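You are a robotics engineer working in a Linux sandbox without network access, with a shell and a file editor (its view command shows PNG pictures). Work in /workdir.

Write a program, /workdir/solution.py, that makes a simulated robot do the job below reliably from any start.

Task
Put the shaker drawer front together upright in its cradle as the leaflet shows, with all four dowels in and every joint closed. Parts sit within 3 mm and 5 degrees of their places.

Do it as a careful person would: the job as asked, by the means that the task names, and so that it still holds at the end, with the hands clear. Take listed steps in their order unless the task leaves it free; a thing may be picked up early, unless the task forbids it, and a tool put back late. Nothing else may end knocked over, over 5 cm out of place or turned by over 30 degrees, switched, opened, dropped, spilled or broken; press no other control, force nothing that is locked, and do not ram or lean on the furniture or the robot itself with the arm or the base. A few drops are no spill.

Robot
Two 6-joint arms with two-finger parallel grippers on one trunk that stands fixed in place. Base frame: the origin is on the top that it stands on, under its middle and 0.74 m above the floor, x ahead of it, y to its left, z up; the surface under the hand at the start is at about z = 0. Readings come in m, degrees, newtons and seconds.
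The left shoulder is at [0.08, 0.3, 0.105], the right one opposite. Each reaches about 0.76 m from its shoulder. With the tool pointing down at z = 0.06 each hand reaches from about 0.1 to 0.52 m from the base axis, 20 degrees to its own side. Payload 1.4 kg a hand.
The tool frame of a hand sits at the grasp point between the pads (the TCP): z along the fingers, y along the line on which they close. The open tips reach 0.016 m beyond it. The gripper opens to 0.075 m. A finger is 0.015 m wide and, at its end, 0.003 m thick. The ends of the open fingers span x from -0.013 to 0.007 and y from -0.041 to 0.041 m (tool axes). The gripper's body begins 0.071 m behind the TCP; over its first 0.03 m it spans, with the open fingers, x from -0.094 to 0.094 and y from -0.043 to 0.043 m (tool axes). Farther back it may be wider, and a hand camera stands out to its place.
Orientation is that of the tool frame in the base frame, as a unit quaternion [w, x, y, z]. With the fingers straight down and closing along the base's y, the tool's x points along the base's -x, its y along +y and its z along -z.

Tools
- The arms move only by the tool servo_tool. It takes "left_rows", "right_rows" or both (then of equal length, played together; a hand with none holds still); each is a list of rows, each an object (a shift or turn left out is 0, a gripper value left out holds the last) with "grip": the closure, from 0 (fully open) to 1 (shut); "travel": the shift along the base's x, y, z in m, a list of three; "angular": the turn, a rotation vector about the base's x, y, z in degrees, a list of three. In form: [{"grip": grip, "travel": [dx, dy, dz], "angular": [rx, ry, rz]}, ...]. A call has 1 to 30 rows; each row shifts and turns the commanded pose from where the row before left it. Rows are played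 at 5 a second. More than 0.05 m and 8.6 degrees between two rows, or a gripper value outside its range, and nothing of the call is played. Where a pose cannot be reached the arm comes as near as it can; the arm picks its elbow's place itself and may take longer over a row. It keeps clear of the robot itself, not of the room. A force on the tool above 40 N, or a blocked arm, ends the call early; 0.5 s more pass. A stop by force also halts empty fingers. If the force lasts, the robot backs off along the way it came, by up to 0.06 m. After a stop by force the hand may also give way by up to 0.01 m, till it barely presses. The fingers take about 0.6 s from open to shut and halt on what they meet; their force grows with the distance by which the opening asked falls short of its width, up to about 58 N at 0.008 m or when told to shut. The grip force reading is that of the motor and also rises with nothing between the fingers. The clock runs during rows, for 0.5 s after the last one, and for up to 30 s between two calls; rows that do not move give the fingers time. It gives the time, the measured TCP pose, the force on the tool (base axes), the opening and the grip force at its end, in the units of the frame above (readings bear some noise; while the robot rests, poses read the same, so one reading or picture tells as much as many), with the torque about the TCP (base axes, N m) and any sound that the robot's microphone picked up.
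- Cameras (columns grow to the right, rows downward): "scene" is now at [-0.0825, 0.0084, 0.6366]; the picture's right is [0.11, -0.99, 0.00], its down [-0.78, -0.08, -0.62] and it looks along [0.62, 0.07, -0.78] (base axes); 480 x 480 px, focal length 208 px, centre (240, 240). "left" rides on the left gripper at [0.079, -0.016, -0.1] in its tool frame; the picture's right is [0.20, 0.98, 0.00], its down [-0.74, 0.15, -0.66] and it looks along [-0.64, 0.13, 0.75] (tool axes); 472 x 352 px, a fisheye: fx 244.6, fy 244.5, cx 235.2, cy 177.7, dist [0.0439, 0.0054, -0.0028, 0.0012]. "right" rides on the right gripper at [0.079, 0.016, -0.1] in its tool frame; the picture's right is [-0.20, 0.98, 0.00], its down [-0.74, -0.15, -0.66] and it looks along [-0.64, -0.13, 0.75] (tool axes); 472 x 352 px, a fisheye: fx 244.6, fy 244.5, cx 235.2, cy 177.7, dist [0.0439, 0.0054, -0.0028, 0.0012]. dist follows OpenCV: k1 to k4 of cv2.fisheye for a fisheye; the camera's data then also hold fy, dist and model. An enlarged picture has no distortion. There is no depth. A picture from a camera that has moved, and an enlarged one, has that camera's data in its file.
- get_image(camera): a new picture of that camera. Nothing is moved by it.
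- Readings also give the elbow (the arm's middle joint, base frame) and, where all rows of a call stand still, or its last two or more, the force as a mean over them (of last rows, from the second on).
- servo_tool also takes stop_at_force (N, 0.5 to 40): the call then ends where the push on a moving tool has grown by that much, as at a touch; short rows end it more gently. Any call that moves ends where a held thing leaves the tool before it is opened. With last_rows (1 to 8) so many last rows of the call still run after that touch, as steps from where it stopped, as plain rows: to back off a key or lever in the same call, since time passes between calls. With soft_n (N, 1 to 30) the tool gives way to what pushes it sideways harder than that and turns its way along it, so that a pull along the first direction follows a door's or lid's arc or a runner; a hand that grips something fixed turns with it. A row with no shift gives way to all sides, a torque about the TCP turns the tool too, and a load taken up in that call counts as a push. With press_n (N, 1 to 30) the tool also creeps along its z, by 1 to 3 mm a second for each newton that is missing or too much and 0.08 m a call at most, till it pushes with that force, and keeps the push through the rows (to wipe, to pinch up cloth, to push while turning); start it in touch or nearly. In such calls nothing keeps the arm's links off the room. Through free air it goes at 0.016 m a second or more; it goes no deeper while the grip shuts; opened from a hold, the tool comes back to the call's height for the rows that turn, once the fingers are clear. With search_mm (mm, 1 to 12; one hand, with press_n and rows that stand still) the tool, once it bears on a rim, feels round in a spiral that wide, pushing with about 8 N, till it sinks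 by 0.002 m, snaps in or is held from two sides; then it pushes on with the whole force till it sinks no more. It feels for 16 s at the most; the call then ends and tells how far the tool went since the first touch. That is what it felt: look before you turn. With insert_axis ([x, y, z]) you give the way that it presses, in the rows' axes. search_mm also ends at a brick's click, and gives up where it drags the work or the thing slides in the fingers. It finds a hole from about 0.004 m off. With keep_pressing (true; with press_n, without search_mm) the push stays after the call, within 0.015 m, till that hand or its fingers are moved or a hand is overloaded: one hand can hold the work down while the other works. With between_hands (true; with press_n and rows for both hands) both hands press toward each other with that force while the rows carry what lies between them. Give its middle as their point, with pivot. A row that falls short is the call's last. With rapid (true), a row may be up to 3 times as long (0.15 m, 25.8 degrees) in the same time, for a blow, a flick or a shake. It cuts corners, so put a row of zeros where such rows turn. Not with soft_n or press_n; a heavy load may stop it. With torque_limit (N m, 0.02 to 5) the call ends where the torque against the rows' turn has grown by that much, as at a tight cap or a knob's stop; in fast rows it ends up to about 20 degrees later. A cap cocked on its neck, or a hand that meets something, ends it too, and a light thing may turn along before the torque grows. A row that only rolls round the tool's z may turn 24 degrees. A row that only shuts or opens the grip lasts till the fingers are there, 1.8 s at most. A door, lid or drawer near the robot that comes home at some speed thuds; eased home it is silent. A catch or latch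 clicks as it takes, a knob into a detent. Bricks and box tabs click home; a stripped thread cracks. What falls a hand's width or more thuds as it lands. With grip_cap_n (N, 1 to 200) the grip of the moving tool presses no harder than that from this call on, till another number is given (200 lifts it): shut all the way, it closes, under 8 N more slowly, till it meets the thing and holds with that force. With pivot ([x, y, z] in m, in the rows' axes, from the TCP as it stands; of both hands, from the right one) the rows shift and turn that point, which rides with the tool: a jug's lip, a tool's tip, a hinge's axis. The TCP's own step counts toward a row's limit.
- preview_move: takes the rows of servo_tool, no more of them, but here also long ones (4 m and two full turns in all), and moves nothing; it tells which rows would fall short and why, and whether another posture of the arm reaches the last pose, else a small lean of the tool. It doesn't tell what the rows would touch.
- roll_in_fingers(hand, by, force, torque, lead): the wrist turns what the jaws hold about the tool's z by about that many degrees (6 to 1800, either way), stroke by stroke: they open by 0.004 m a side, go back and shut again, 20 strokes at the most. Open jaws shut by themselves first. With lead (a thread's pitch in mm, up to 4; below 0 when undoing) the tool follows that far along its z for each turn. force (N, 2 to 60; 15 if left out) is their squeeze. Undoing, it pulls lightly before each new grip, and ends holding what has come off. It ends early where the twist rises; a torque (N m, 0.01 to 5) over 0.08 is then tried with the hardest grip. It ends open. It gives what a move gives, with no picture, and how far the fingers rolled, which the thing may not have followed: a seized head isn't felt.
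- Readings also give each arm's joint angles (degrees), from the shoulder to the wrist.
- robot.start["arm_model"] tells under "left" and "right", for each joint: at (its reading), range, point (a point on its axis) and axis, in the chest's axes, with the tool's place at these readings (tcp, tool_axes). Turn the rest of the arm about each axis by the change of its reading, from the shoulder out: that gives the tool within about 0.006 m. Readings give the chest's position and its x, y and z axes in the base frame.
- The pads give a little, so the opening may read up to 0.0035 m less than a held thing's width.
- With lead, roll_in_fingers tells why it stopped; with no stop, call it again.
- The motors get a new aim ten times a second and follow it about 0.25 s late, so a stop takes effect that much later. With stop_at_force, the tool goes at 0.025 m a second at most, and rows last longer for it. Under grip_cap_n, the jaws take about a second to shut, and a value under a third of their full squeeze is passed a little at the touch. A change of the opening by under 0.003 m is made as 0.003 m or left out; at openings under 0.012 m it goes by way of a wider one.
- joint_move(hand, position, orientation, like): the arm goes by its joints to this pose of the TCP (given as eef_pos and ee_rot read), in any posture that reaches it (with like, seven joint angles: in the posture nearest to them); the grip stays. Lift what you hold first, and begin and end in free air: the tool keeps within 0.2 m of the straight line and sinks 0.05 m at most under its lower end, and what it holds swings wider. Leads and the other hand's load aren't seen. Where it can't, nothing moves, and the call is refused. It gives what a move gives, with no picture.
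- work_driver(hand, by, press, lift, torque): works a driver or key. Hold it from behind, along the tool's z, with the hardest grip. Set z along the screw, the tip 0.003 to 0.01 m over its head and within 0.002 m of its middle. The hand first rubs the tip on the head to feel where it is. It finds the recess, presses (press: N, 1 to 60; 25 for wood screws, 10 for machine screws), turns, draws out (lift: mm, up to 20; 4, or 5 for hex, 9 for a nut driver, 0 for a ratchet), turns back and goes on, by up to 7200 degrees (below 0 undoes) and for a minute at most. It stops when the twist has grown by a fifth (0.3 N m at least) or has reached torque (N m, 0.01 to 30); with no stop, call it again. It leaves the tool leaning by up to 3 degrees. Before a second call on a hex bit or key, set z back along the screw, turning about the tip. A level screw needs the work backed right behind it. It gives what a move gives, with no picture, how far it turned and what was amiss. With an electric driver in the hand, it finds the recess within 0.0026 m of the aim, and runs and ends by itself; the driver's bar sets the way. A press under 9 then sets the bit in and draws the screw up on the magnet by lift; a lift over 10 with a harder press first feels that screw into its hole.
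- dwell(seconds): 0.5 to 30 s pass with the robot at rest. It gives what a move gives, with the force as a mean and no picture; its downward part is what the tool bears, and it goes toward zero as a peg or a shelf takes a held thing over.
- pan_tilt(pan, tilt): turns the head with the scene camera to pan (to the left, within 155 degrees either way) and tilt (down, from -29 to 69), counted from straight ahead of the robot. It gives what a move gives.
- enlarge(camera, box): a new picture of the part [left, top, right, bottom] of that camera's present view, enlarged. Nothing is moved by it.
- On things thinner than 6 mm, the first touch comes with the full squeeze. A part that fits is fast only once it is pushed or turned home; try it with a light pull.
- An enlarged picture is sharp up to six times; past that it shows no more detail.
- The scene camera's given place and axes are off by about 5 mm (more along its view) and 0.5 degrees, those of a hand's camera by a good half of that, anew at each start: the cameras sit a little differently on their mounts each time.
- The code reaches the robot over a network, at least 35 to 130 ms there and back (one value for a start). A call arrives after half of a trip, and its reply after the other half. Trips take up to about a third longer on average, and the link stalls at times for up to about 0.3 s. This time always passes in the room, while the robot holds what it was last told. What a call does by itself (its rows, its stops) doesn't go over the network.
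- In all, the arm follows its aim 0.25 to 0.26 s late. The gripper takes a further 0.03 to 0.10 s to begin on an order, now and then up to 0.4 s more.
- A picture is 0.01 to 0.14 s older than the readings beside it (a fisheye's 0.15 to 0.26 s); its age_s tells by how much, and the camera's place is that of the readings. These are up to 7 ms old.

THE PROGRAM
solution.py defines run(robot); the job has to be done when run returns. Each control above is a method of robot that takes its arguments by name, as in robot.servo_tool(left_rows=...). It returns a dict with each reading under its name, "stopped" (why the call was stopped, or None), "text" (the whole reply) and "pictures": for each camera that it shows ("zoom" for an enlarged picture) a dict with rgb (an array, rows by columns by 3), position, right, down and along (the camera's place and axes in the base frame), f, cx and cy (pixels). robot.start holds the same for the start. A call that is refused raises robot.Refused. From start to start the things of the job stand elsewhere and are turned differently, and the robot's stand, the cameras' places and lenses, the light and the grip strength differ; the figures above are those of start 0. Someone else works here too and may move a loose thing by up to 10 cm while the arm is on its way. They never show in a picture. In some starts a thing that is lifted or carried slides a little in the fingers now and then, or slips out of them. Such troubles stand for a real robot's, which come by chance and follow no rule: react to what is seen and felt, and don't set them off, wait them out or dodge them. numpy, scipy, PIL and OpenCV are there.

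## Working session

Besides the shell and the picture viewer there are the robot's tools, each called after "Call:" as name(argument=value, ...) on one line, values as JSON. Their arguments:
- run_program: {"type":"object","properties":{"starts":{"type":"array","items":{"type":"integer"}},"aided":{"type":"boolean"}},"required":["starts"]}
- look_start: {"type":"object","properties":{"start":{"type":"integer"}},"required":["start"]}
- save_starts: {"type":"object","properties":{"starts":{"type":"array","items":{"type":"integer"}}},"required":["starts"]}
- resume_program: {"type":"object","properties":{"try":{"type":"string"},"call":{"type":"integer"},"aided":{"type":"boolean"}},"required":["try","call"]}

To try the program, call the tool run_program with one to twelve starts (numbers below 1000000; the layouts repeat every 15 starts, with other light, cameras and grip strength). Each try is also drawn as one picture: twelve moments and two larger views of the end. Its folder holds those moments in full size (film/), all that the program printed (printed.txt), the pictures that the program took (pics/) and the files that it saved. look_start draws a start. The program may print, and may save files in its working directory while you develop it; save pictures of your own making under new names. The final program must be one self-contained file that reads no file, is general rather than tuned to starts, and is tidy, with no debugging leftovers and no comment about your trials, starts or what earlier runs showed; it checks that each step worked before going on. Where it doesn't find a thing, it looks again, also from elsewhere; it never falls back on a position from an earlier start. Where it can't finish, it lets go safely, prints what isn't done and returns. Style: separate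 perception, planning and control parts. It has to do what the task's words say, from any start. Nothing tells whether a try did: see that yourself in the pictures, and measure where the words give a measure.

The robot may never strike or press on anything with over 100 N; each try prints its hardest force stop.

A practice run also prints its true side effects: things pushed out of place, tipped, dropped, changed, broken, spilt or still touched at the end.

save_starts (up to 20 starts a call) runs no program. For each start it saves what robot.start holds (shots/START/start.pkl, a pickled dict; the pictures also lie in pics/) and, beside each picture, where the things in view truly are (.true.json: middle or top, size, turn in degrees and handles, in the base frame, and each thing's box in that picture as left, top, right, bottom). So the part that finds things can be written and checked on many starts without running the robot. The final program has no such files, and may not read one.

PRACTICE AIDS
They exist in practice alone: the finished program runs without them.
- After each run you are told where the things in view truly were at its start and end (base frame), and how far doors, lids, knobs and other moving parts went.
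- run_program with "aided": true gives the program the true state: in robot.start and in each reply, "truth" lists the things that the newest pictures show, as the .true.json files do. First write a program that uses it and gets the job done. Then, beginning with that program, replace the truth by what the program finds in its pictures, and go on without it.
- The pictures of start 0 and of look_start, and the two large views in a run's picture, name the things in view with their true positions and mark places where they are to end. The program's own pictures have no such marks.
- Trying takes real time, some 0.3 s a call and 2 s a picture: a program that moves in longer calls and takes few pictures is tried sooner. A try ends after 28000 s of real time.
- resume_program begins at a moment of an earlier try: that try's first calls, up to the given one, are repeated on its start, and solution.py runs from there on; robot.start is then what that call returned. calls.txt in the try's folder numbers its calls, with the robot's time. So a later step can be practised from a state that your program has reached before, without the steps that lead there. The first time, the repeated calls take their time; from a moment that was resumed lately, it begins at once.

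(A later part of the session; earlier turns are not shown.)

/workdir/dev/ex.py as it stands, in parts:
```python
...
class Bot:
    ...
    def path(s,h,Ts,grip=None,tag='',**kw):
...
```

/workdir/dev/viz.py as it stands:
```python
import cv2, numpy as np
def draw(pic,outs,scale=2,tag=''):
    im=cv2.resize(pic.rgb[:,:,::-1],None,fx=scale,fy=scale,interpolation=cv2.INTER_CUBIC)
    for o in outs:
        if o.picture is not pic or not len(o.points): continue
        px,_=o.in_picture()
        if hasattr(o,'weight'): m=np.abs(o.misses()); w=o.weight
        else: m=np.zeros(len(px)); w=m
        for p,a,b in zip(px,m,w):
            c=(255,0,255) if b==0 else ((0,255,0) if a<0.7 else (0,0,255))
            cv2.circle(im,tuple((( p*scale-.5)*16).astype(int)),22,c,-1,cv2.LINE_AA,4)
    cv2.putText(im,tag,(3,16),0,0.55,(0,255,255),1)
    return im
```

```bash
cd /workdir && ls runs/034_start117 | head; ls runs/034_start117/pics | wc -l; cat dev/calls.py; cat dev/replay.py; cat mont.py; head -c 1500 runs/034_start117/calls.txt; grep -n -i "thud\|click\|sound" runs/034_start117/calls.txt | head -20
```

```text
calls.txt
film
film.png
pics
printed.txt
solution.py
966
import sys,pickle,numpy as np
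np.set_printoptions(precision=1,suppress=True,linewidth=220)
log,_=pickle.load(open(f'runs/{sys.argv[1]}/log.pkl','rb')); a,b=int(sys.argv[2]),int(sys.argv[3])
for n,name,kw,r in log:
    if a<=n<=b and name=='servo_tool':
        h=list(kw)[0][:-5]; rows=kw[h+'_rows']
        print(n,h,len(rows),'tr',np.sum([x['travel'] for x in rows],0)*1000,'rot',np.sum([x['angular'] for x in rows],0),'pos',np.array(r[h+'_eef_pos'])*1000,'q',np.array(r[h+'_joint angles']),'F',np.array(r[h+'_force']),'w',r[h+'_grip_width'],r['stopped'] or '')
"""python replay.py RUN CALL: repeats a look offline; overlay in view/fits"""
import harness as H, sys, glob, json, cv2, os, time
from i_job import *
class Replay:
    def __init__(s,run,k):
        fs=[f for f in sorted(glob.glob(run+'/pics/*.png'),key=lambda f:int(os.path.basename(f).split('_')[0])) if not os.path.basename(f).startswith('000')]
        s.fs=fs[k:]; s.n=0; s.pics=0
    def nxt(s):
        f=s.fs.pop(0); d=json.load(open(f[:-3]+'json')); d['rgb']=cv2.imread(f)[...,::-1].copy(); return d
    def get_image(s,camera): return {'pictures':{camera:s.nxt()}}
    def enlarge(s,camera,box): return {'pictures':{'zoom':s.nxt()}}
def replay(run,n,first=[True]):
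    run=glob.glob(f'/workdir/runs/{run}*')[0]
    f=max(f for f in glob.glob(run+'/looks/*.pkl') if int(f[-8:-4])<n)
    job,arm,a,k,pics=H.load(f); r=Replay(run,pics); r.n=n; job.eyes.robot=r; os.chdir('/workdir/view')
    if first: H.install(r,{'replay':1}); first.clear()
    H.CUR['robot']=r
    t=time.time(); s=job.eyes.look(arm,*a,**k); print(f'{time.time()-t:.1f}s'); return job,arm,s
if __name__=='__main__':
    for n in sys.argv[2:]: replay(sys.argv[1],int(n))
import sys, cv2, numpy as np
def mont(files, out, cols=2, scale=1.0, label=True):
    ims=[cv2.imread(f) if isinstance(f,str) else f for f in files]
    h=max(i.shape[0] for i in ims); w=max(i.shape[1] for i in ims)
    rows=(len(ims)+cols-1)//cols
    H,W=int(h*scale),int(w*scale)
    M=np.zeros((rows*H,cols*W,3),np.uint8)
    for k,i in enumerate(ims):
        j=cv2.resize(i,(int(i.shape[1]*scale),int(i.shape[0]*scale)),interpolation=cv2.INTER_CUBIC if scale>1 else cv2.INTER_AREA)
        if label and isinstance(files[k],str): cv2.putText(j,files[k].split('/')[-1][:-4],(3,14),0,0.45,(0,255,255),1)
        M[(k//cols)*H:(k//cols)*H+j.shape[0],(k%cols)*W:(k%cols)*W+j.shape[1]]=j
    cv2.imwrite(out,M)
if __name__=='__main__':
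    mont(sys.argv[4:],sys.argv[1],int(sys.argv[2]),float(sys.argv[3]))
1 5.2 s servo_tool
2 10.2 s servo_tool
3 10.3 s get_image
4 10.4 s enlarge
5 10.5 s enlarge
6 10.6 s enlarge
7 10.7 s enlarge
8 10.8 s enlarge
9 10.9 s enlarge
10 20.3 s enlarge
11 20.4 s enlarge
12 29.9 s servo_tool
13 35.9 s servo_tool
14 36.0 s get_image
15 36.5 s enlarge
16 42.7 s servo_tool
17 42.8 s get_image
18 43.4 s enlarge
19 48.5 s servo_tool
20 50.5 s servo_tool
21 52.4 s servo_tool
22 54.1 s servo_tool
23 56.0 s servo_tool
24 57.8 s servo_tool
25 59.6 s servo_tool
26 62.2 s servo_tool
27 64.4 s servo_tool
28 64.5 s get_image
29 71.2 s servo_tool
30 71.3 s get_image
31 71.7 s enlarge
32 71.8 s enlarge
33 76.3 s servo_tool
34 78.3 s servo_tool
35 80.3 s servo_tool
36 80.4 s get_image
37 80.8 s enlarge
38 80.9 s enlarge
39 81.0 s enlarge
40 81.1 s enlarge
41 89.3 s servo_tool
42 91.1 s servo_tool
43 92.9 s servo_tool
44 94.7 s servo_tool
45 94.8 s get_image
46 95.2 s enlarge
47 95.3 s enlarge
48 95.4 s enlarge
49 95.5 s enlarge
50 104.2 s servo_tool
51 106.0 s servo_tool
52 108.2 s servo_tool
53 108.3 s get_image
54 108.7 s enlarge
55 108.8 s enlarge
56 108.9 s enlarge
57 109.0 s enlarge
58 118.2 s servo_tool
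59 119.8 s servo_tool
60 122.8 s servo_tool
61 122.9 s get_image
62 123.3 s enlarge
63 123.4 s enlarge
64 123.5 s enlarge
65 135.4 s servo_tool
66 135.6 s get_image
67 135.7 s enlarge
68 135.8 s enlarge
69 135.8 s enlarge
70 135.9 s enlarge
71 136.1 s enlarge
72 136.1 s enlarge
73 136.8 s enlarge
74 136.9 s enlarge
75 142.2 s servo_tool
76 148.0 s servo_tool
77
```

```bash
cd /workdir && cat src/g_arms.py src/f_plans.py
```

```text
from f2_planner import *
# ======================================================================================
# Control: the arms
# ======================================================================================

BLOCKED = 9.0  # an upward force, in N, that the joints' friction does not explain
ROW_SHIFT, ROW_TURN = 48 * MM, 8.3 * DEG  # the most that one row may hold
LONGEST_LEAD = 130 * MM  # an arm that trails its command by much more is stopped as blocked, and springs back


class Setback(Exception):
    """A step did not go as planned and has to be taken up again."""


class Stopped(Setback):
    """The robot ended a move early."""


class Dropped(Setback):
    """A part has left the fingers."""

    def __init__(self, part):
        super().__init__(f"a {part.name} slipped out of the fingers")
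        self.part = part


def read_pose(reply, hand):
    w, x, y, z = reply[hand + "_ee_rot"]
    return pose(Rotation.from_quat([x, y, z, w]).as_matrix(), reply[hand + "_eef_pos"])


class Arm:
    """One arm: its readings, the pose that it was last told, where it truly is and what it holds."""

    def __init__(self, robot, hand):
        start = robot.start
        self.robot, self.hand, self.lead = robot, hand, np.zeros(6)
        self.held, self.held_width, self.is_shut = None, 0.0, False
        nominal = Chain(start["arm_model"][hand], np.array(start["chest position"]))
        self.aim = read_pose(start, hand)
        self.tool = ToolPlacement(nominal, nominal.solve(self.aim))
        self.lens = Picture(start["pictures"][hand])
        self.camera = Placement(inverse(self.aim) @ self.lens.given, spread(2.8, 0.3), spread(0.01, 0.003), self.tool)
        self.lens.frame = self.camera
        self._absorb(start)

    @property
    def chain(self):
        return self.tool.chain

    @property
    def T(self):
        return self.tool.predict()

    def posture(self):
        return self.tool.q + self.tool.joint_errors(self.tool.q)

    def _absorb(self, reply):
        self.read = read_pose(reply, self.hand)
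        self.tool.moved_to(self.tool.nominal.solve(self.read))
        self.opening, self.force = reply[self.hand + "_grip_width"], np.array(reply[self.hand + "_force"])

    def bodies(self):
        """The arm as bodies; the first two are its fingers and the last is its foot."""
        self.tool.predict()
        foot = Body("foot", ARM_FOOT, Frame(pose(None, self.chain.base * [1, 1, 0])))
        return gripper_bodies(self.tool, self.opening) + link_bodies(self.chain, self.posture()) + [foot]

    def spheres(self):
        """Spheres that cover the gripper and its load, in the tool's axes."""
        centres, radii = tool_spheres(self.opening, self.camera.relative[:3, 3])
        if self.held is None:
            return centres, radii
        load = transform(self.held.frame.relative, self.held.shape.skin(0.015))
        return np.vstack([centres, load]), np.r_[radii, np.full(len(load), 1 * MM)]

    def play(self, aims, grip=None, still_rows=3):
        """Tells the arm these poses, in the terms of its readings, one a row, and lets it come to rest."""
        poses = [self.aim]
        for aim in list(aims) + [aims[-1]] * still_rows:
            start, step = poses[-1], step_between(poses[-1], aim)
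            count = 1 + int(max(np.linalg.norm(step[:3]) / ROW_SHIFT, np.linalg.norm(step[3:]) / ROW_TURN))
            poses += [nudged(start, step * k / count) for k in range(1, count)] + [aim]
        for first in range(0, len(poses) - 1, 30):
            self._play_call(poses[first:first + 31], {} if grip is None else {"grip": grip})

    def _play_call(self, poses, grip):
        rows = [{"travel": (after[:3, 3] - before[:3, 3]).tolist(),
                 "angular": np.degrees(rotation_vector(after[:3, :3] @ before[:3, :3].T)).tolist(), **grip}
                for before, after in zip(poses, poses[1:])]
        try:
            reply = self.robot.servo_tool(**{self.hand + "_rows": rows})
        except self.robot.Refused as refusal:
            raise Stopped(f"the {self.hand} arm refused a move: {refusal}") from refusal
        self._absorb(reply)
        self.aim = poses[-1]
        if reply["stopped"]:
            self.aim, self.tool.push = self.read, 0.0
        if self.held and self.opening < self.held_width - 2.5 * MM:
            part, self.held = self.held, None
            raise Dropped(part)
        if reply["stopped"]:
            raise Stopped(f"the {self.hand} arm was stopped: {reply['stopped']}")

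    def told(self):
        return self.tool.nominal.solve(self.aim)

    def note_lead(self):
        """Notes how far the command is ahead of the joints now that the tool is in free air."""
        self.lead = self.told() - self.tool.q

    def follow(self, route, pace=1.0):
        """Runs through joint readings, evenly and with a gentle start and end."""
        nominal = self.tool.nominal
        q = np.vstack([joint_line(a, b, 1 * DEG) for a, b in zip([self.told(), *route], route)])
        poses = nominal.forward(q)
        turns = np.linalg.norm(rotation_vector(poses[:-1, :3, :3].transpose(0, 2, 1) @ poses[1:, :3, :3]), axis=1)
        shifts = np.linalg.norm(np.diff(poses[:, :3, 3], axis=0), axis=1)
        joints = np.abs(np.diff(q, axis=0)).max(1)
        lengths = np.r_[0, np.cumsum(np.maximum.reduce([shifts / 0.035, turns / (6.5 * DEG), joints / (7 * DEG)]))]
        count = math.ceil(lengths[-1] / pace) + 2
        speeds = np.minimum(np.minimum(np.arange(count), np.arange(count)[::-1]) + 1.0, 3.0)
        stations = np.cumsum(speeds) / speeds.sum() * lengths[-1]
        self.play(nominal.forward(np.stack([np.interp(stations, lengths, joint) for joint in q.T], 1)))

    def readings_at(self, T):
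        return self.tool.readings_for(self.chain.solve(T))

    def glide(self, T, pace=0.3):
        """Moves the tool along a straight line, with the command as far ahead of the joints as it is now."""
        start, lead = self.T, self.told() - self.tool.q
        count = 1 + int(np.linalg.norm(T[:3, 3] - start[:3, 3]) / (10 * MM))
        poses = [eased(self.chain, blend(start, T, k / count)) for k in range(1, count + 1)]
        self.follow([self.readings_at(between) + lead for between in poses], pace)

    def withdraw(self, way, pace=0.2):
        """Shifts the tool by this much, and makes up for what the joints' friction has held back."""
        goal = pose(None, way) @ self.T
        for _ in range(3):
            if (goal[:3, 3] - self.T[:3, 3]) @ unit(way) > 4 * MM:
                self.glide(goal, pace)

    @contextlib.contextmanager
    def ready_to_withdraw(self, way):
        """Gets the tool clear by this shift if what is done meanwhile goes wrong."""
        try:
            yield
        except Exception:
            self.bear_down([self.T], 0.0)
            if self.is_shut and self.held is None:
                self.open_to(self.opening + FINGER_ROOM)
            self.withdraw(way)
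            raise

    def is_blocked(self):
        return self.force[2] > BLOCKED

    def misses(self, T, points):
        """How far points, given in the tool's axes, are from where they are with the tool at T."""
        return transform(self.T, points) - transform(T, points)

    def steer(self, T, points=np.zeros((1, 3)), tolerance=0.3 * MM, tries=6):
        """Urges the joints through their friction until the points stand as they do with the tool at T.

        Small errors of height and lean are left alone, as undoing them would turn the friction round."""
        for attempt in range(tries + 1):
            misses, pivot = self.misses(T, points), transform(self.T, points.mean(0))
            step, twist = -misses.mean(0), rotation_vector(T[:3, :3] @ self.T[:3, :3].T)
            step[2] *= abs(step[2]) > 1.5 * MM
            twist[:2] *= np.linalg.norm(twist[:2]) > 0.6 * DEG
            miss = np.linalg.norm(misses[:, :2], axis=1).max()
            if self.is_blocked():
                return
            if attempt == tries or (miss < tolerance and not step[2] and not twist[:2].any()):
                return self.note_lead()
            self.glide(pose(rotation(twist), pivot + step) @ pose(None, -pivot) @ self.T)

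    def pushing(self, T, force, point=(0.0, 0.0, 0.0)):
        """How far each joint is to be told beyond its place for a point of the tool to push with a force."""
        return self.chain.force_torques(self.readings_at(T), force, point) / STIFFNESS

    def bear_down(self, poses, force, pace=0.25, point=(0.0, 0.0, 0.0)):
        """Goes through the tool poses with the lead that it had in free air, pushing down with this force, in N,
        or with as much of it as the soft joints allow."""
        for force in np.linspace(force, 0.0, 30):
            route = [self.readings_at(T) + self.lead + self.pushing(T, -force * UP, point) for T in poses]
            if np.linalg.norm((self.tool.nominal.forward(route[-1]) - self.read)[:3, 3]) < LONGEST_LEAD:
                break
        self.tool.loosen(abs(force - self.tool.push) / 10)
        self.tool.push = force
        with contextlib.suppress(Stopped):
            self.follow(route, pace)

    def rock(self, T, points, force):
        """Keeps up the push at T while two points of the tool are pushed to and fro, out of step with each other."""
        steady = self.readings_at(T) + self.lead + self.pushing(T, -self.tool.push * UP)
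        beats = np.arange(27)[:, None]
        swell = np.minimum(1.0, np.minimum(beats + 1, beats[::-1]) / 5)
        q = steady + swell * sum(np.sin(2 * math.pi * beats / period) * self.pushing(T, force, point)
                                 for point, period in zip(points, (9, 13)))
        with contextlib.suppress(Stopped):
            self.play(self.tool.nominal.forward(q))

    def open_to(self, width):
        self.held, self.is_shut = None, False
        self.play([self.aim], 1 - min(width / FULL_OPENING, 1.0))

    def shut(self):
        self.is_shut = True
        self.play([self.aim], 1.0, 4)

    def grasp(self, known):
        """How the part is held now, at the cost of the most similar of the known grasps."""
        T = inverse(self.held.frame.relative)
        differences = SYMMETRIES[self.held.shape][:, None] @ np.array([grasp.T for grasp in known]) - T
        nearest = np.linalg.norm(differences * [1, 1, 1, 30], axis=(2, 3)).min(0).argmin()
        return Grasp(T, known[nearest].width, known[nearest].cost)

    def take(self, part):
        part.ride_on(self)
        self.held, self.held_width = part, self.opening
        self.tool.loosen(0.7)
from e_space import *
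# ======================================================================================
# Planning: the places of the parts
# ======================================================================================

# For each kind of part: the pushes to try while it is held, the push of the fingertips afterwards, both in N,
# the x of the points that are pressed, and the greatest height over its seat at which it counts as home.
Seat = collections.namedtuple("Seat", "pushes press points home")
SEATS = {RAIL: Seat((3, 7, 12), 28, (-150 * MM, 150 * MM), 1.2 * MM),
         STILE: Seat((3, 7, 12, 18), 20, (-16 * MM,), 1.2 * MM),
         MUNTIN: Seat((3, 7, 12), 15, (0.0,), 1.2 * MM),
         PANEL: Seat((3, 7, 12), 15, (0.0,), 1.5 * MM),
         DOWEL: Seat((13, 19, 26), 32, (0.0,), 0.0)}


def about_point(point, T):
    return pose(None, point) @ T @ pose(None, -point)


def ends_of(shape):
    """Points near the two ends of a part, in its own axes."""
    return np.array([[e * shape.high[0] * 0.85, 0, 0] for e in SIDES])


class Gate:
    """A place where a part on its way down has to enter what takes it, from no more than `play` mm off.

    `aims` lists each slot whose part takes it (None for the cradle) with the x and z of the mouth, in mm.
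    The part gets there `height` mm above its seat, `aside` mm along x and tilted by `tilt` degrees about y.
    With a `pivot`, it comes down by turning about a point that many mm along x from the mouth."""

    def __init__(self, aims, height, play, aside=0.0, tilt=0.0, pivot=math.inf, depth=5.0):
        self.takers = [slot for slot, _, _ in aims]
        self.points = np.array([(x, 0, CRADLE_FLOOR + z) for _, x, z in aims]) * MM
        self.height, self.play, self.aside, self.depth = height * MM, play * MM, aside * MM, depth * MM
        self.tilt, self.pivot, self.tries = tilt * DEG, pivot * MM, 0

    def offset(self, above):
        """What takes the part from its seat to where its tips are this high over the mouths, in the cradle's axes."""
        tilted = about_point(self.points[0], turn(y=self.tilt + above / self.pivot))
        return shift(z=above) @ tilted @ shift(self.aside, 0, self.height)

    def mouths(self, cradle):
        """Where the mouths truly are."""
        return np.array([transform(slot.assembly() if slot else cradle.T, point)
                         for slot, point in zip(self.takers, self.points)])

    def axes(self, cradle, bed):
        """The cradle's axes, moved in the level to fit the true mouths and the bottom rail `bed`."""
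        found = transform(inverse(cradle.T), self.mouths(cradle))
        span = found[-1] - found[0] if len(found) > 1 else (inverse(cradle.T) @ bed.assembly())[:3, 0]
        return cradle.T @ flat_pose(*found.mean(0)[:2], math.atan2(span[1], span[0])) @ shift(*-self.points.mean(0)[:2])


class Slot:
    """The place of one part, in the cradle's axes, and the gates through which it has to be aimed on its way.

    The part is clear of everything `clear` mm above the first gate. The last gate, or else `footing`,
    tells where its seat truly is."""

    def __init__(self, name, shape, x, z, gates, clear=0.0, attitude=np.eye(4), footing=None):
        self.name, self.shape, self.gates, self.clear, self.seat = name, shape, gates, clear * MM, SEATS[shape]
        self.footing = footing or gates[-1]
        self.nominal = shift(x * MM, 0, (CRADLE_FLOOR + z) * MM) @ attitude
        self.part, self.mendings = None, 0

    def assembly(self):
        """The cradle's axes as the part that sits here carries them."""
        return self.part.T @ inverse(self.nominal)


def panel_gates(e, muntin, stile):
    """A panel goes in one corner at a time: first into the muntin's groove, then into the stile's."""
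    return [Gate([(muntin, e * 11, 140)], 99, 0.6, aside=e * 1.5, tilt=-e * 7.5, depth=7),
            Gate([(stile, e * 149, 140)], 99, 0.6, tilt=-e * 3.0, pivot=-e * 137)]


def assembly_steps():
    """The slots in the order of the leaflet."""
    names = {-1: "first", 1: "second"}
    bed = Slot("bottom rail", RAIL, 0, 25, [Gate([(None, e * 180, 22) for e in SIDES], 22, 2.5)])
    lower = {e: Slot(f"{names[e]} lower dowel", DOWEL, e * 165, 50, [Gate([(bed, e * 165, 50)], 19, 1.5)])
             for e in SIDES}
    stiles = {e: Slot(f"{names[e]} stile", STILE, e * 165, 95, [Gate([(lower[e], e * 165, 69)], 19, 1.5)], 8,
                      attitude=HALF_Z if e > 0 else np.eye(4)) for e in SIDES}
    muntin = Slot("muntin", MUNTIN, 0, 95, [Gate([(bed, 0, 50)], 8, 1.2)])
    panels = [Slot(f"{names[e]} panel", PANEL, e * 80, 94.05, panel_gates(e, muntin, stiles[e]), 8,
                   footing=Gate([(bed, e * 80, 50)], 9, 0.6)) for e in SIDES]
    upper = {e: Slot(f"{names[e]} upper dowel", DOWEL, e * 165, 140, [Gate([(stiles[e], e * 165, 140)], 19, 1.5)], 8)
             for e in SIDES}
    top = Slot("top rail", RAIL, 0, 165, [Gate([(upper[e], e * 165, 159) for e in SIDES], 19, 1.5)], attitude=HALF_X)
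    return [bed, *lower.values(), *stiles.values(), muntin, *panels, *upper.values(), top]


# ======================================================================================
# Planning: grasps
# ======================================================================================

FLIPS = np.array([np.eye(4), HALF_X, HALF_Y, HALF_Z])
SYMMETRIES = {RAIL: FLIPS[[0, 3]], STILE: FLIPS[:2], MUNTIN: FLIPS, PANEL: FLIPS,
              DOWEL: np.array([turn(z=a * DEG) @ flip for flip in FLIPS[:2] for a in range(0, 360, 10)])}
FULL_OPENING = 75 * MM
FINGER_ROOM = 16 * MM  # by which the fingers open wider than what they take
PICK_LIFT = 26 * MM
BACK_OFF = 70 * MM  # of a hand from a part that the other hand holds
TIP_EDGES = np.array([[3.0, 0, 10.6], [-8.0, 0, 10.6]]) * MM  # the middles of the edges of the shut fingers' end
STIFFNESS = np.array([80.0, 80.0, 80.0, 10.0, 10.0, 10.0])  # of the joints, in N m a radian


class Grasp:
    """A pose of the tool on a part, the width that it holds, and how unwelcome it is."""

    def __init__(self, T, width, cost=0.0):
        self.T, self.width, self.cost = T, width, cost

    def on(self, flip):
        """The same grasp on the part turned over in a way that leaves it looking the same."""
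        return Grasp(flip @ self.T, self.width, self.cost)


def pinches(attitude, points, width, tilts, set_back=(0,), cost=0.0):
    """Grasps from above that close along y, at points (x, z) of the part turned into this attitude."""
    return [Grasp(attitude @ shift(x * MM, 0, z * MM) @ turn(y=math.pi - tilt * DEG) @ shift(z=-back * MM), width * MM,
                  cost + (x / 60) ** 2 + min(((tilt - 15) / 30) ** 2, 2.0 + (tilt - 15) / 60) + 0.4 * back)
            for (x, z), tilt, back in itertools.product(points, range(*tilts, 5), set_back)]


def grasps_of(shape):
    quarter, upright = turn(z=math.pi / 2), np.eye(4)
    along_rail = range(-100, 101, 20)
    if shape is RAIL:
        grasps = [g for flip in FLIPS[:2] for g in pinches(flip, [(x, 6) for x in along_rail], 19, (-20, 70))]
        grasps += [g for e in SIDES for g in pinches(turn(x=e * math.pi / 2), [(x, 4) for x in along_rail[1::2]], 50,
                                                     (-10, 45), cost=3.0)]
    elif shape is STILE:
        grasps = [g for flip in FLIPS[[0, 3]] for g in pinches(flip @ quarter, [(0, 30)], 50, (-20, 135), (0, 4))
                  + pinches(flip, [(0, 30)], 19, (-20, 135), cost=0.5)]
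    elif shape is MUNTIN:
        grasps = (pinches(quarter, [(0, 30)], 40, (-20, 135), (0, 4))
                  + pinches(upright, [(0, 30)], 19, (-20, 135), cost=0.5))
    elif shape is PANEL:
        grasps = pinches(upright, list(itertools.product(range(-56, 57, 14), (42, 30, 18, 6))), 5.8, (-30, 115))
    else:
        grasps = pinches(upright, [(0, 15.5)], 9.5, (-20, 135), (0, 7))
    centres, radii = tool_spheres(0.0, np.array([0.079, 0.0, -0.1]))
    behind = radii > 0.01
    gaps = Obstacles([Body("part", shape, Frame(np.eye(4)))]).gaps(
        placed(np.array([g.T for g in grasps]), centres[behind]), radii[behind])
    return [grasp for grasp, gap in zip(grasps, gaps) if gap > 4 * MM]


GRASPS = {shape: grasps_of(shape) for shape in SYMMETRIES}


def strain(margins, gaps=NOTICED):
    """How unwelcome postures are that come this near to the joints' limits and to other things."""
    cost = (np.maximum(14 * DEG - margins, 0) / (6 * DEG)) ** 2 + (np.maximum(12 * MM - gaps, 0) / (8 * MM)) ** 2
    return np.where((margins > 2 * DEG) & (gaps > 1 * MM), cost, np.inf)


def reach_costs(chain, camera, obstacles, shape, poses, grasps):
    """For each grasp: the least strain of holding the part in all these poses, and the turn of the part, among
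    those that leave it looking the same, for which that holds. Without obstacles, only the joints count."""
    flips = SYMMETRIES[shape]
    q = chain.solve(np.array(poses)[:, None, None] @ flips[:, None] @ np.array([grasp.T for grasp in grasps]))
    margins = chain.margin(q).min(0)
    gaps, widths = np.full(margins.shape, NOTICED), np.array([grasp.width for grasp in grasps])
    for width in set(widths) if obstacles else ():
        chosen = (margins > 2 * DEG) & (widths == width)
        if chosen.any():
            space = Space(chain, tool_spheres(width + FINGER_ROOM, camera), obstacles)
            gaps[chosen] = np.min([space.clearance(postures[chosen]) for postures in q], axis=0)
    costs = strain(margins, gaps) + 0.1 * (q[0, ..., 4] ** 2 + q[0, ..., 5] ** 2)
    return costs.min(0), flips[costs.argmin(0)]


def eased(chain, T, room=0.5 * DEG):
    """The tool pose T, leaned out from the shoulder as far as the joints need it."""
    out = unit((T[:3, 3] - chain.base) * [1, 1, 0])
    poses = np.array([about_point(T[:3, 3], pose(rotation(np.cross(out, UP) * a * DEG))) @ T for a in range(0, 60, 2)])
    return poses[np.argmax(np.minimum(chain.margin(chain.solve(poses)), room))]
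```

```bash
cd /workdir && cat > dev/timeline.py <<'E'
"""python dev/timeline.py RUN: lists get_image calls with time and picture number"""
import sys,glob,os
run=glob.glob(f'/workdir/runs/{sys.argv[1]}*')[0]
fs=[os.path.basename(f) for f in sorted(glob.glob(run+'/pics/*.png'),key=lambda f:int(os.path.basename(f).split('_')[0])) if not os.path.basename(f).startswith('000')]
k=0; out=[]; moves=0
for l in open(run+'/calls.txt'):
    p=l.split()
    if len(p)<4: continue
    if p[3] in('get_image','enlarge'):
        if p[3]=='get_image': out.append(f'[{moves}] c{p[0]}@{float(p[1]):.0f}s:{fs[k][:-4]}'); moves=0
        k+=1
    else: moves+=1
a,b=(int(x) for x in sys.argv[2:4]) if len(sys.argv)>3 else (0,10**6)
print(' '.join(out[a:b]))
E
python dev/timeline.py 034_start117; cat dev/harness.py; cat dev/sol_main.py
```

```text
[2] c3@10s:004_scene [2] c14@36s:018_right [1] c17@43s:022_right [9] c28@64s:036_right [1] c30@71s:039_right [3] c36@80s:046_right [4] c45@95s:057_right [3] c53@108s:066_right [3] c61@123s:075_right [1] c66@136s:081_scene [2] c77@148s:093_left [1] c80@153s:096_left [6] c88@168s:106_left [1] c90@174s:108_left [3] c96@184s:115_left [2] c101@191s:121_left [2] c106@197s:126_left [2] c111@207s:132_left [1] c115@212s:136_left [4] c122@226s:144_left [1] c126@234s:149_scene [2] c137@245s:160_right [1] c140@251s:164_right [6] c148@266s:173_right [1] c150@270s:175_right [3] c156@279s:181_right [1] c160@284s:186_right [2] c165@293s:191_right [1] c169@299s:196_right [1] c173@305s:200_right [1] c177@312s:204_right [4] c184@324s:212_right [1] c188@334s:216_scene [2] c200@349s:228_left [2] c203@360s:232_left [2] c206@369s:235_left [4] c212@388s:242_right [1] c215@393s:245_right [6] c223@407s:254_right [1] c225@411s:256_right [3] c231@421s:262_right [2] c236@428s:268_right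 [2] c241@437s:273_right [4] c248@448s:280_right [5] c256@461s:289_right [2] c261@468s:294_right [2] c266@477s:299_right [6] c275@492s:309_right [3] c281@501s:315_right [3] c287@512s:322_right [4] c294@525s:329_right [1] c298@534s:333_scene [2] c309@542s:344_left [1] c312@546s:347_left [8] c322@565s:358_left [1] c324@570s:360_left [3] c330@580s:366_left [4] c337@591s:373_left [4] c344@602s:381_left [3] c350@614s:387_left [3] c356@624s:394_left [1] c360@632s:398_scene [2] c371@640s:409_left [1] c374@645s:412_left [8] c384@665s:422_left [1] c386@672s:425_left [3] c392@681s:431_left [4] c399@692s:438_left [2] c404@702s:443_left [3] c410@714s:450_left [1] c414@723s:454_scene [2] c426@732s:466_right [1] c428@737s:468_right [5] c436@750s:476_right [7] c446@773s:487_right [1] c450@782s:491_scene [2] c461@790s:502_left [1] c464@794s:505_left [6] c472@809s:513_left [1] c474@815s:515_left [3] c480@826s:522_left [2] c485@834s:527_left [2] c490@845s:532_left [1] c494@852s:536_left [2] c499@860s:541_left [2] c504@871s:547_left [1] c508@880s:551_scene [2] c519@892s:562_right [1] c522@897s:565_right [11] c535@930s:579_right [2] c538@936s:582_right [1] c541@941s:585_right [7] c550@958s:594_right [1] c552@964s:596_right [3] c557@973s:601_right [6] c565@986s:610_right [5] c572@997s:617_right [5] c579@1008s:624_right [2] c583@1015s:628_right [5] c591@1027s:636_right [5] c599@1039s:645_right [2] c604@1050s:650_right [1] c608@1056s:654_right [1] c611@1062s:657_right [1] c615@1071s:661_right [1] c619@1078s:665_right [3] c625@1090s:672_right [1] c629@1099s:676_scene [2] c641@1118s:688_left [1] c643@1122s:690_left [2] c646@1133s:693_left [2] c649@1145s:696_left [2] c652@1158s:700_right [1] c654@1165s:702_scene [0] c664@1170s:712_scene [0] c674@1178s:722_scene [0] c684@1186s:732_scene [0] c694@1194s:742_scene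 [0] c704@1201s:752_scene [0] c714@1209s:762_scene [0] c724@1217s:772_scene [0] c734@1225s:782_scene [0] c744@1232s:792_scene [0] c754@1241s:802_scene [0] c764@1249s:812_scene [0] c774@1257s:822_scene
"""dev only: counts calls, saves states for resuming, draws the fits"""
import sys,os,io,json,pickle,time,glob,traceback,importlib
sys.path[:0]=['/workdir/dev','/workdir/src','/workdir']
import numpy as np, cv2
import i_job as J, d_world as W, a_geometry as A, h_eyes as E, g_arms as GA
from viz import draw
from mont import mont
np.set_printoptions(precision=1,suppress=True,linewidth=200)
SHAPES={n:v for m in (A,J) for n,v in vars(m).items() if isinstance(v,A.Shape)}
NAMES={id(v):n for n,v in SHAPES.items()}
class Robot:
    def __init__(s,robot,n=0): s.r=robot; s.n=n; s.start=robot.start; s.Refused=getattr(robot,'Refused',Exception); s.log=[]; s.last=None; s.pics=0
    def __getattr__(s,name):
        if name.startswith('_'): raise AttributeError(name)
        def f(**kw):
            r=getattr(s.r,name)(**kw); s.n+=1; s.pics+=name in ('get_image','enlarge')
            s.log.append((s.n,name,kw,{k:v for k,v in r.items() if k!='pictures'}))
            if 'clock' in r: s.last=r
            if r.get('stopped'): print(f'  [{s.n}] STOP',r['stopped'])
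            snd=[l for l in r.get('text','').split('\n') if 'sound' in l or 'heard' in l]
            if snd: print(f'  [{s.n}]',snd)
            return r
        return f
class P(pickle.Pickler):
    def persistent_id(s,o):
        if isinstance(o,Robot): return 'robot'
        if isinstance(o,A.Shape): return NAMES.get(id(o))
class U(pickle.Unpickler):
    def persistent_load(s,k): return s.robot if k=='robot' else SHAPES[k]
def dump(o,f):
    with open(f,'wb') as h: P(h).dump(o)
def load(f,robot=None):
    u=U(open(f,'rb')); u.robot=robot; return u.load()
CUR={}
A.lean=lambda T: np.arccos(np.clip(T[2,2],-1,1))
def mark(name):
    r=CUR['robot']; dump(CUR['job'],f'state_{r.n}.pkl'); print(f'@{r.n} {name}')
def wrap(cls,name,before=None,after=None):
    f=getattr(cls,name)
    def g(self,*a,**k):
        if before: before(self,*a,**k)
        r=f(self,*a,**k)
        if after: after(self,r,*a,**k)
        return r
    setattr(cls,name,g)
U6=A.STEP_UNITS; MM=A.MM; DEG=A.DEG
def say(f,tag,gate):
    print(tag,(f.offsets(gate)/MM).ravel(),'h',f.planner.heights(f.slot,f.part)/MM,'lean',A.step_between(f.planner.seat(f.slot),f.part.T)[3:]/DEG,'F',f.arm.force)
def offs(job,slot):
    job.world.things(); return A.step_between(job.world.cradle.T@slot.nominal,slot.part.T)/U6
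def install(robot,cfg):
    CUR['robot']=robot; os.makedirs('fits',exist_ok=True); CUR['cal']=[]
    acc=W.Sighting.accept; os.makedirs('looks',exist_ok=True)
    def save(self,arm,*a,**k): dump((CUR['job'],arm,a,k,CUR["robot"].pics),f'looks/{CUR["robot"].n:04d}.pkl')
    if not cfg.get('replay'):
        wrap(E.Eyes,'look',save); wrap(E.Eyes,'survey',lambda s:save(s,None))
        wrap(J.Job,'take_stock',lambda s:mark('stock'),lambda s,r:print('stock',' '.join(f'{sl.name[-5:]}{offs(s,sl)}' for sl in [x for x in s.slots if x.part][-3:])))
    def accept(self):
        fit=self.last; s=''
        for fr in fit.frames:
            if isinstance(fr,W.ToolPlacement):
                d=A.step_between(fr.pose_at(fr.q),fr.T); s+=f' tool {np.linalg.norm(d[:3])*1000:.1f}mm {np.degrees(np.linalg.norm(d[3:])):.2f}°'
        acc(self); s+=''.join(f' ?{t.name}:{t.seen:.2f}' for t in self.things if t.seen<W.WELL_SEEN)
        bodies=list(dict.fromkeys(o.body for o in fit.outlines))
        s+=' | '+' '.join(f'{b.name[:3]}{"*" if isinstance(getattr(b,"support",0),GA.Arm) else ""}:{fit.support(b)[0]:.2f}/{fit.support(b)[1]}' for b in bodies if fit.support(b)[1]>8)
        if cfg.get('verbose',1): print(f'  [{CUR["robot"].n}] fit'+s)
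        ims=[draw(p,fit.outlines,1.5 if p.width<600 else 1 if p.width<1000 else .5,f'{CUR["robot"].n}') for p,_ in fit.views]
        mont(ims,f'fits/{CUR["robot"].n:04d}.jpg',min(len(ims),3))
    W.Sighting.accept=accept
    sn=W.Sighting.search_near
    def search_near(self,t):
        b=t.frame.relative; r=sn(self,t); d=A.step_between(b,t.frame.relative)/U6
        if r and np.abs(d).max()>1: print('  moved',t.name,d)
        return r
    W.Sighting.search_near=search_near
    wrap(E.Eyes,'search',None,lambda s,r,c,p,sought:sought and print('search',c,[t.name for t in sought],'not found',[t.name for t in r]))
    def traced(name):
        f=getattr(J.Job,name)
        def g(self):
            try: return f(self)
            except J.Setback: raise
            except Exception: print('ERROR',traceback.format_exc()[-1500:]); raise
        setattr(J.Job,name,g)
    traced('take_stock'); traced('advance')
    F=J.Fitting
    wrap(F,'look',None,lambda s,r,g:say(s,'look',g)); wrap(F,'steer',None,lambda s,r,g,*a:say(s,'steer',g)); wrap(F,'rise',None,lambda s,r,g,h,p:say(s,'up' if h>0 else 'down',g))
    wrap(F,'hop',lambda s,g,a:print('hop',s.slot.gates.index(g),g.tries)); wrap(F,'finish',lambda s:print(f'@{CUR["robot"].n} entered'),lambda s,r:print('left',offs(CUR['job'],s.slot)))
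    wrap(F,'lowest',None,lambda s,r:print('lowest',r))
    wrap(GA.Arm,'bear_down',None,lambda s,r,p,f,*a:f>1 and print(f'push {f} F',s.force,'off',(s.T[:3,3]-p[-1][:3,3])/MM)); wrap(GA.Arm,'rock',lambda *a:print('rock'))
    wrap(GA.Arm,'shut',None,lambda s,r,*a:print('shut',s.opening,s.force,robot.last[s.hand+'_gripper_force']))
    wrap(J.Planner,'pick',None,lambda s,r,sl,p:r and print('==',sl.name,r[1].hand,round(r[0],2),r[3].T[:3,3]/MM,round(A.lean(r[3].T)/DEG),r[3].width))
    wrap(J.Planner,'pressing',None,lambda s,r,*a:print('press',r and (r[0].hand,round(180-A.lean(r[1])/DEG),r[2]/MM)))
    wrap(J.Job,'press',None,lambda s,r,sl:print('pressed',offs(s,sl),s.planner.heights(sl,sl.part)/MM))
    wrap(J.Hands,'hand_over',lambda s,g,c:print(f'@{CUR["robot"].n} hand over from',g.hand))
    wrap(J.Hands,'slide',lambda s,h,T:print('slide',A.step_between(h.T,T)/U6),lambda s,r,h,T:print('slid',A.step_between(h.home,h.T)/U6))
    wrap(J.Hands,'look_around',lambda s,l:l and print('look around',[t.name for t in l]))
def migrate(job): return job
def session(raw,body):
    cfg=json.load(open('/workdir/dev/cfg.json')); t=time.time()
    if cfg.get('resume') and raw.start.get('clock')!=0:
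        n=int(cfg['resume'].split('_')[-1][:-4]); robot=Robot(raw,n); job=load(cfg['resume'],robot); fresh=False; migrate(job)
    else:
        robot=Robot(raw); job=J.Job(robot); fresh=True
    CUR['job']=job; install(robot,cfg)
    try: body(job,fresh,cfg)
    except Exception: print(traceback.format_exc()[-1200:])
    finally:
        pickle.dump((robot.log,CUR['cal']),open('log.pkl','wb')); mark('end'); print(f'{time.time()-t:.0f} s real')
import sys; sys.path[:0]=['/workdir/dev','/workdir/src']
import harness as H, drills
def body(job,fresh,cfg):
    drills.install(job.eyes.robot,cfg)
    if not fresh: job.hands.raise_arms=lambda:None
    job.work(); job.wind_up()
    print('RESULT',list(job.faults()),'setbacks',job.setbacks,'mendings',[s.mendings for s in job.slots],'tries',[[g.tries for g in s.gates] for s in job.slots])
def run(robot): H.session(robot,body)
```

```bash
cd /workdir && P=runs/034_start117/pics; python mont.py view/a.jpg 4 0.8 $P/175_right.png $P/181_right.png $P/186_right.png $P/191_right.png $P/196_right.png $P/200_right.png $P/204_right.png $P/212_right.png $P/228_left.png $P/232_left.png $P/235_left.png $P/242_right.png $P/262_right.png $P/268_right.png $P/273_right.png $P/280_right.png $P/289_right.png $P/294_right.png $P/299_right.png $P/309_right.png $P/315_right.png $P/322_right.png $P/329_right.png; ls $P | sed -n 340,440p | tr '\n' ' '
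```

```text
335_zoom.png 336_zoom.json 336_zoom.png 337_zoom.json 337_zoom.png 338_zoom.json 338_zoom.png 339_zoom.json 339_zoom.png 340_zoom.json 340_zoom.png 341_zoom.json 341_zoom.png 344_left.json 344_left.png 345_zoom.json 345_zoom.png 347_left.json 347_left.png 348_zoom.json 348_zoom.png 358_left.json 358_left.png 360_left.json 360_left.png 361_zoom.json 361_zoom.png 362_zoom.json 362_zoom.png 366_left.json 366_left.png 367_zoom.json 367_zoom.png 368_zoom.json 368_zoom.png 373_left.json 373_left.png 374_zoom.json 374_zoom.png 376_zoom.json 376_zoom.png 381_left.json 381_left.png 382_zoom.json 382_zoom.png 383_zoom.json 383_zoom.png 387_left.json 387_left.png 388_zoom.json 388_zoom.png 389_zoom.json 389_zoom.png 394_left.json 394_left.png 395_zoom.json 395_zoom.png 396_zoom.json 396_zoom.png 398_scene.json 398_scene.png 399_zoom.json 399_zoom.png 400_zoom.json 400_zoom.png 401_zoom.json 401_zoom.png 402_zoom.json 402_zoom.png 403_zoom.json 403_zoom.png 404_zoom.json 404_zoom.png 405_zoom.json 405_zoom.png 406_zoom.json 406_zoom.png 409_left.json 409_left.png 410_zoom.json 410_zoom.png 412_left.json 412_left.png 413_zoom.json 413_zoom.png 422_left.json 422_left.png 425_left.json 425_left.png 426_zoom.json 426_zoom.png 427_zoom.json 427_zoom.png 431_left.json 431_left.png 432_zoom.json 432_zoom.png 433_zoom.json 433_zoom.png 438_left.json 438_left.png 
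```

View /workdir/view/a.jpg

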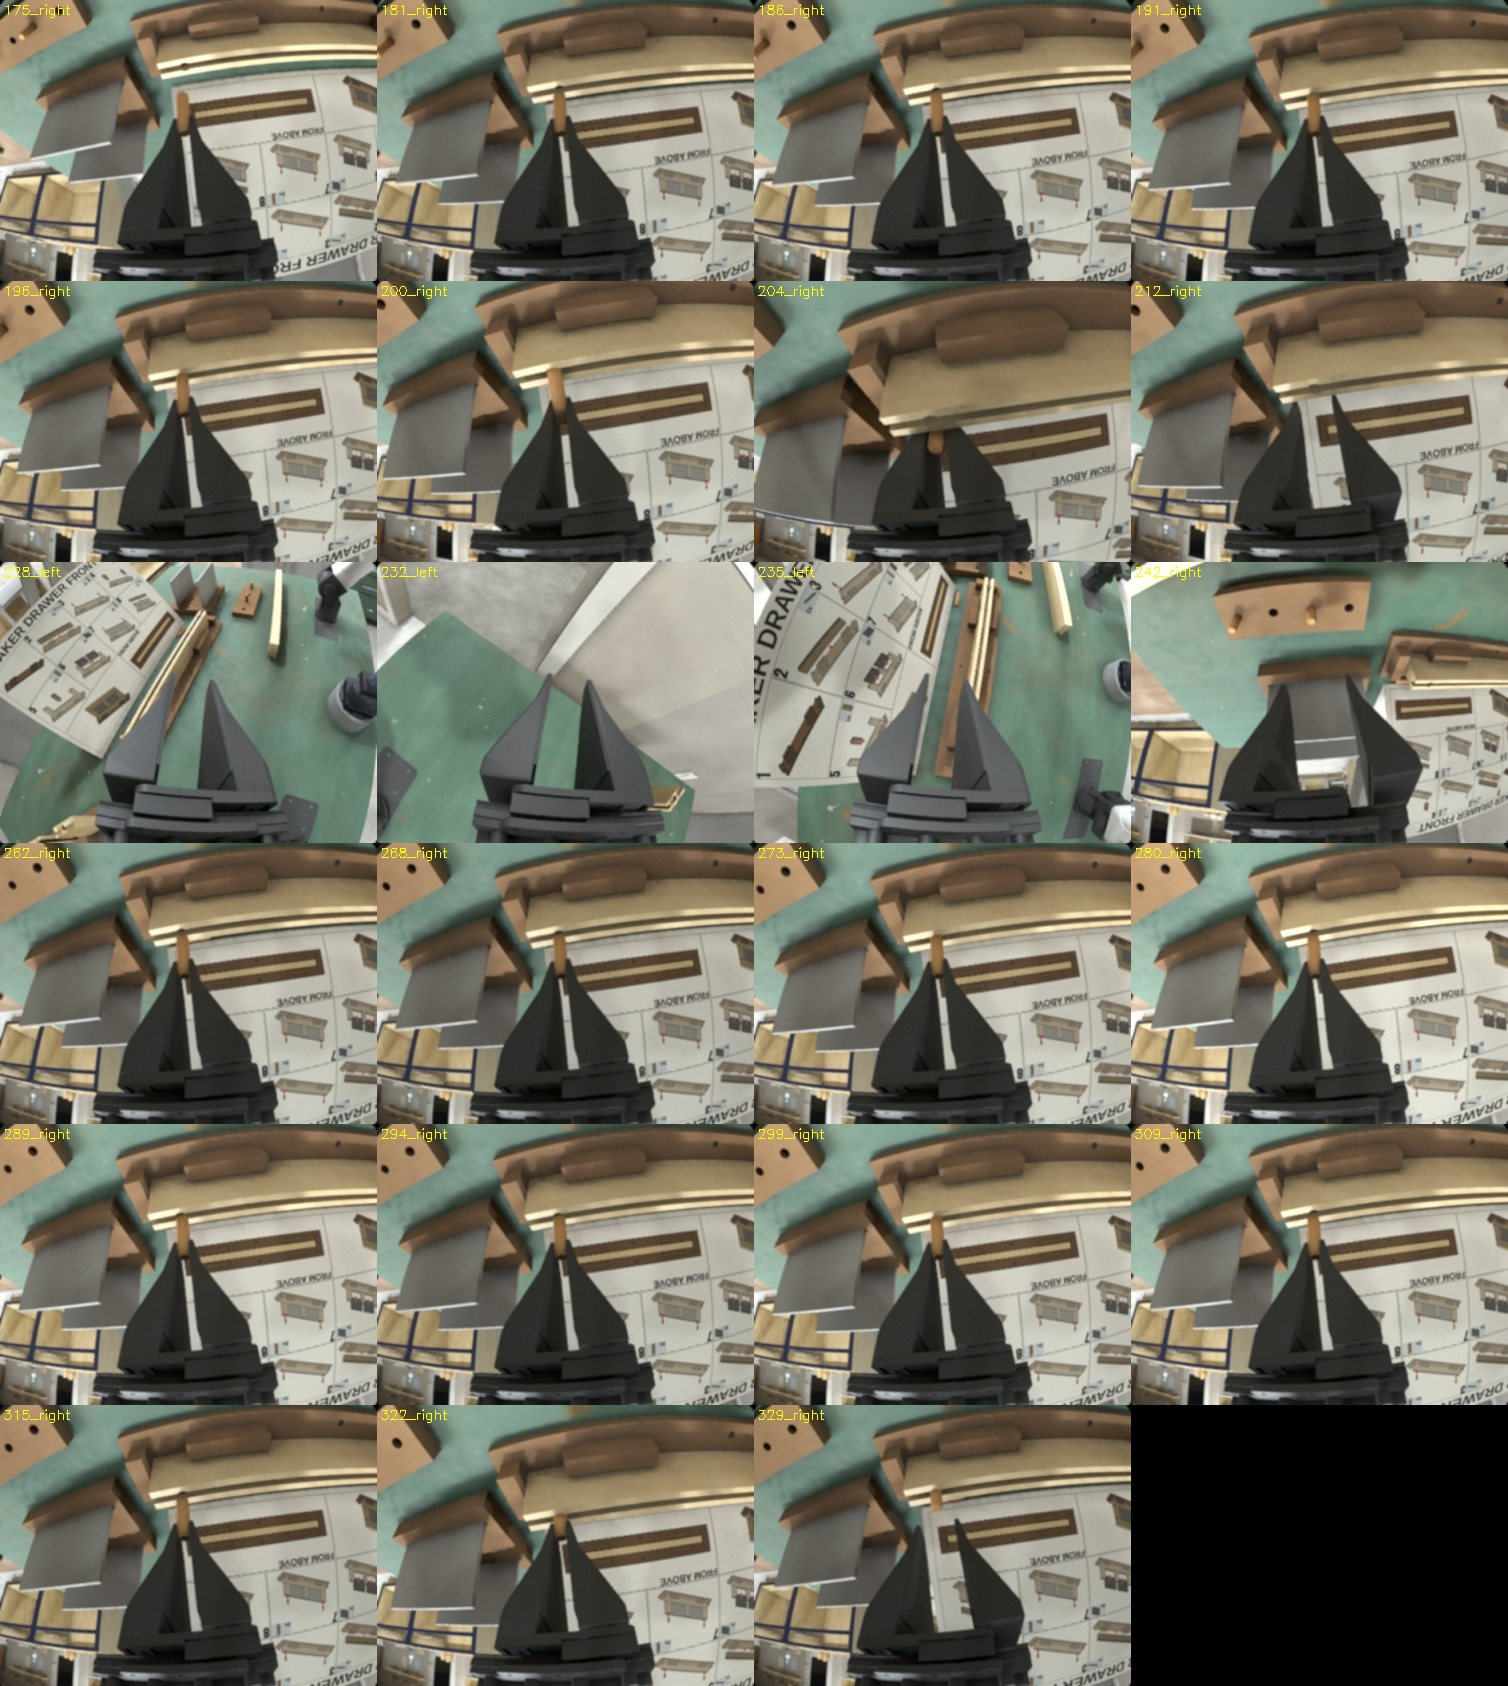

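```bash
cd /workdir && python dev/timeline.py 034_start116 50 150; echo; python dev/timeline.py 034_start113 50 150
```

```text
[7] c309@528s:347_left [1] c311@534s:349_left [3] c317@544s:355_left [7] c327@561s:366_left [3] c333@572s:372_left [3] c339@583s:378_left [1] c343@592s:383_scene [2] c354@599s:394_left [1] c357@603s:397_left [7] c366@619s:406_left [1] c368@624s:409_left [3] c374@635s:415_left [6] c383@650s:424_left [5] c391@664s:433_left [5] c399@678s:441_left [2] c404@687s:446_left [1] c408@694s:451_left [2] c413@704s:456_left [1] c417@713s:460_scene [2] c428@725s:471_right [1] c431@730s:474_right [9] c442@758s:486_right [2] c445@764s:489_right [1] c448@768s:492_right [8] c458@788s:502_right [1] c460@795s:505_right [3] c465@804s:510_right [7] c474@818s:519_right [1] c478@823s:523_right [5] c486@834s:531_right [1] c490@840s:536_right [10] c503@864s:549_right [5] c511@876s:557_right [5] c519@888s:566_right [2] c524@900s:571_right [9] c536@923s:583_right [5] c544@936s:592_right [4] c551@946s:599_right [1] c555@954s:603_right [6] c564@969s:612_right [5] c572@983s:620_right [5] c580@995s:629_right [2] c585@1007s:634_right [4] c592@1021s:641_right [5] c600@1033s:649_right [5] c608@1045s:658_right [2] c613@1054s:663_right [7] c623@1070s:673_right [5] c631@1082s:681_right [5] c639@1095s:690_right [2] c644@1108s:695_right [8] c655@1130s:706_right [5] c663@1142s:714_right [1] c666@1149s:717_right [7] c676@1166s:728_right [5] c684@1178s:736_right [5] c692@1191s:744_right [2] c697@1204s:749_right [5] c705@1219s:758_right [5] c713@1231s:766_right [5] c721@1244s:774_right [2] c726@1253s:779_right [7] c736@1270s:789_right [5] c744@1282s:798_right [5] c752@1294s:806_right [2] c757@1306s:811_right [3] c763@1320s:817_scene [2] c775@1335s:829_left [2] c779@1350s:833_left [2] c783@1364s:837_left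 [2] c786@1374s:840_left [2] c790@1385s:844_left [1] c792@1390s:847_left [6] c801@1405s:856_left [6] c810@1426s:865_left [1] c814@1434s:869_scene [2] c825@1444s:880_left [1] c827@1448s:882_left [2] c832@1456s:887_left [5] c840@1475s:895_left [1] c844@1485s:899_scene [2] c855@1495s:910_left [1] c857@1500s:912_left [2] c862@1509s:917_left [6] c871@1530s:926_left [1] c875@1540s:930_scene [2] c886@1550s:941_left [1] c888@1554s:943_left [5] c896@1568s:951_left [7] c906@1594s:961_left [1] c910@1603s:965_scene [1] c920@1612s:975_right [3] c925@1622s:980_right [8] c935@1638s:990_right [5] c942@1649s:997_right [5] c949@1660s:1004_right [1] c952@1665s:1007_right [7] c962@1681s:1017_right [5] c970@1693s:1026_right [5] c978@1705s:1034_right

[1] c305@504s:341_scene [2] c316@511s:352_left [1] c319@515s:355_left [6] c327@530s:363_left [1] c329@534s:366_left [3] c335@545s:372_left [4] c342@557s:379_left [2] c347@567s:385_left [1] c351@574s:389_left [2] c356@584s:394_left [1] c360@593s:398_scene [2] c371@605s:409_right [1] c374@609s:412_right [12] c388@640s:427_right [2] c391@646s:430_right [1] c394@650s:433_right [8] c404@666s:444_right [2] c407@672s:447_scene [0] c417@679s:457_scene [0] c428@686s:468_scene [0] c439@693s:479_scene [0] c450@699s:490_scene [0] c461@706s:501_scene [0] c472@713s:512_scene [0] c483@720s:523_scene [0] c494@726s:534_scene [0] c505@733s:545_scene [0] c516@740s:556_scene [0] c527@746s:567_scene [0] c538@753s:578_scene
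```

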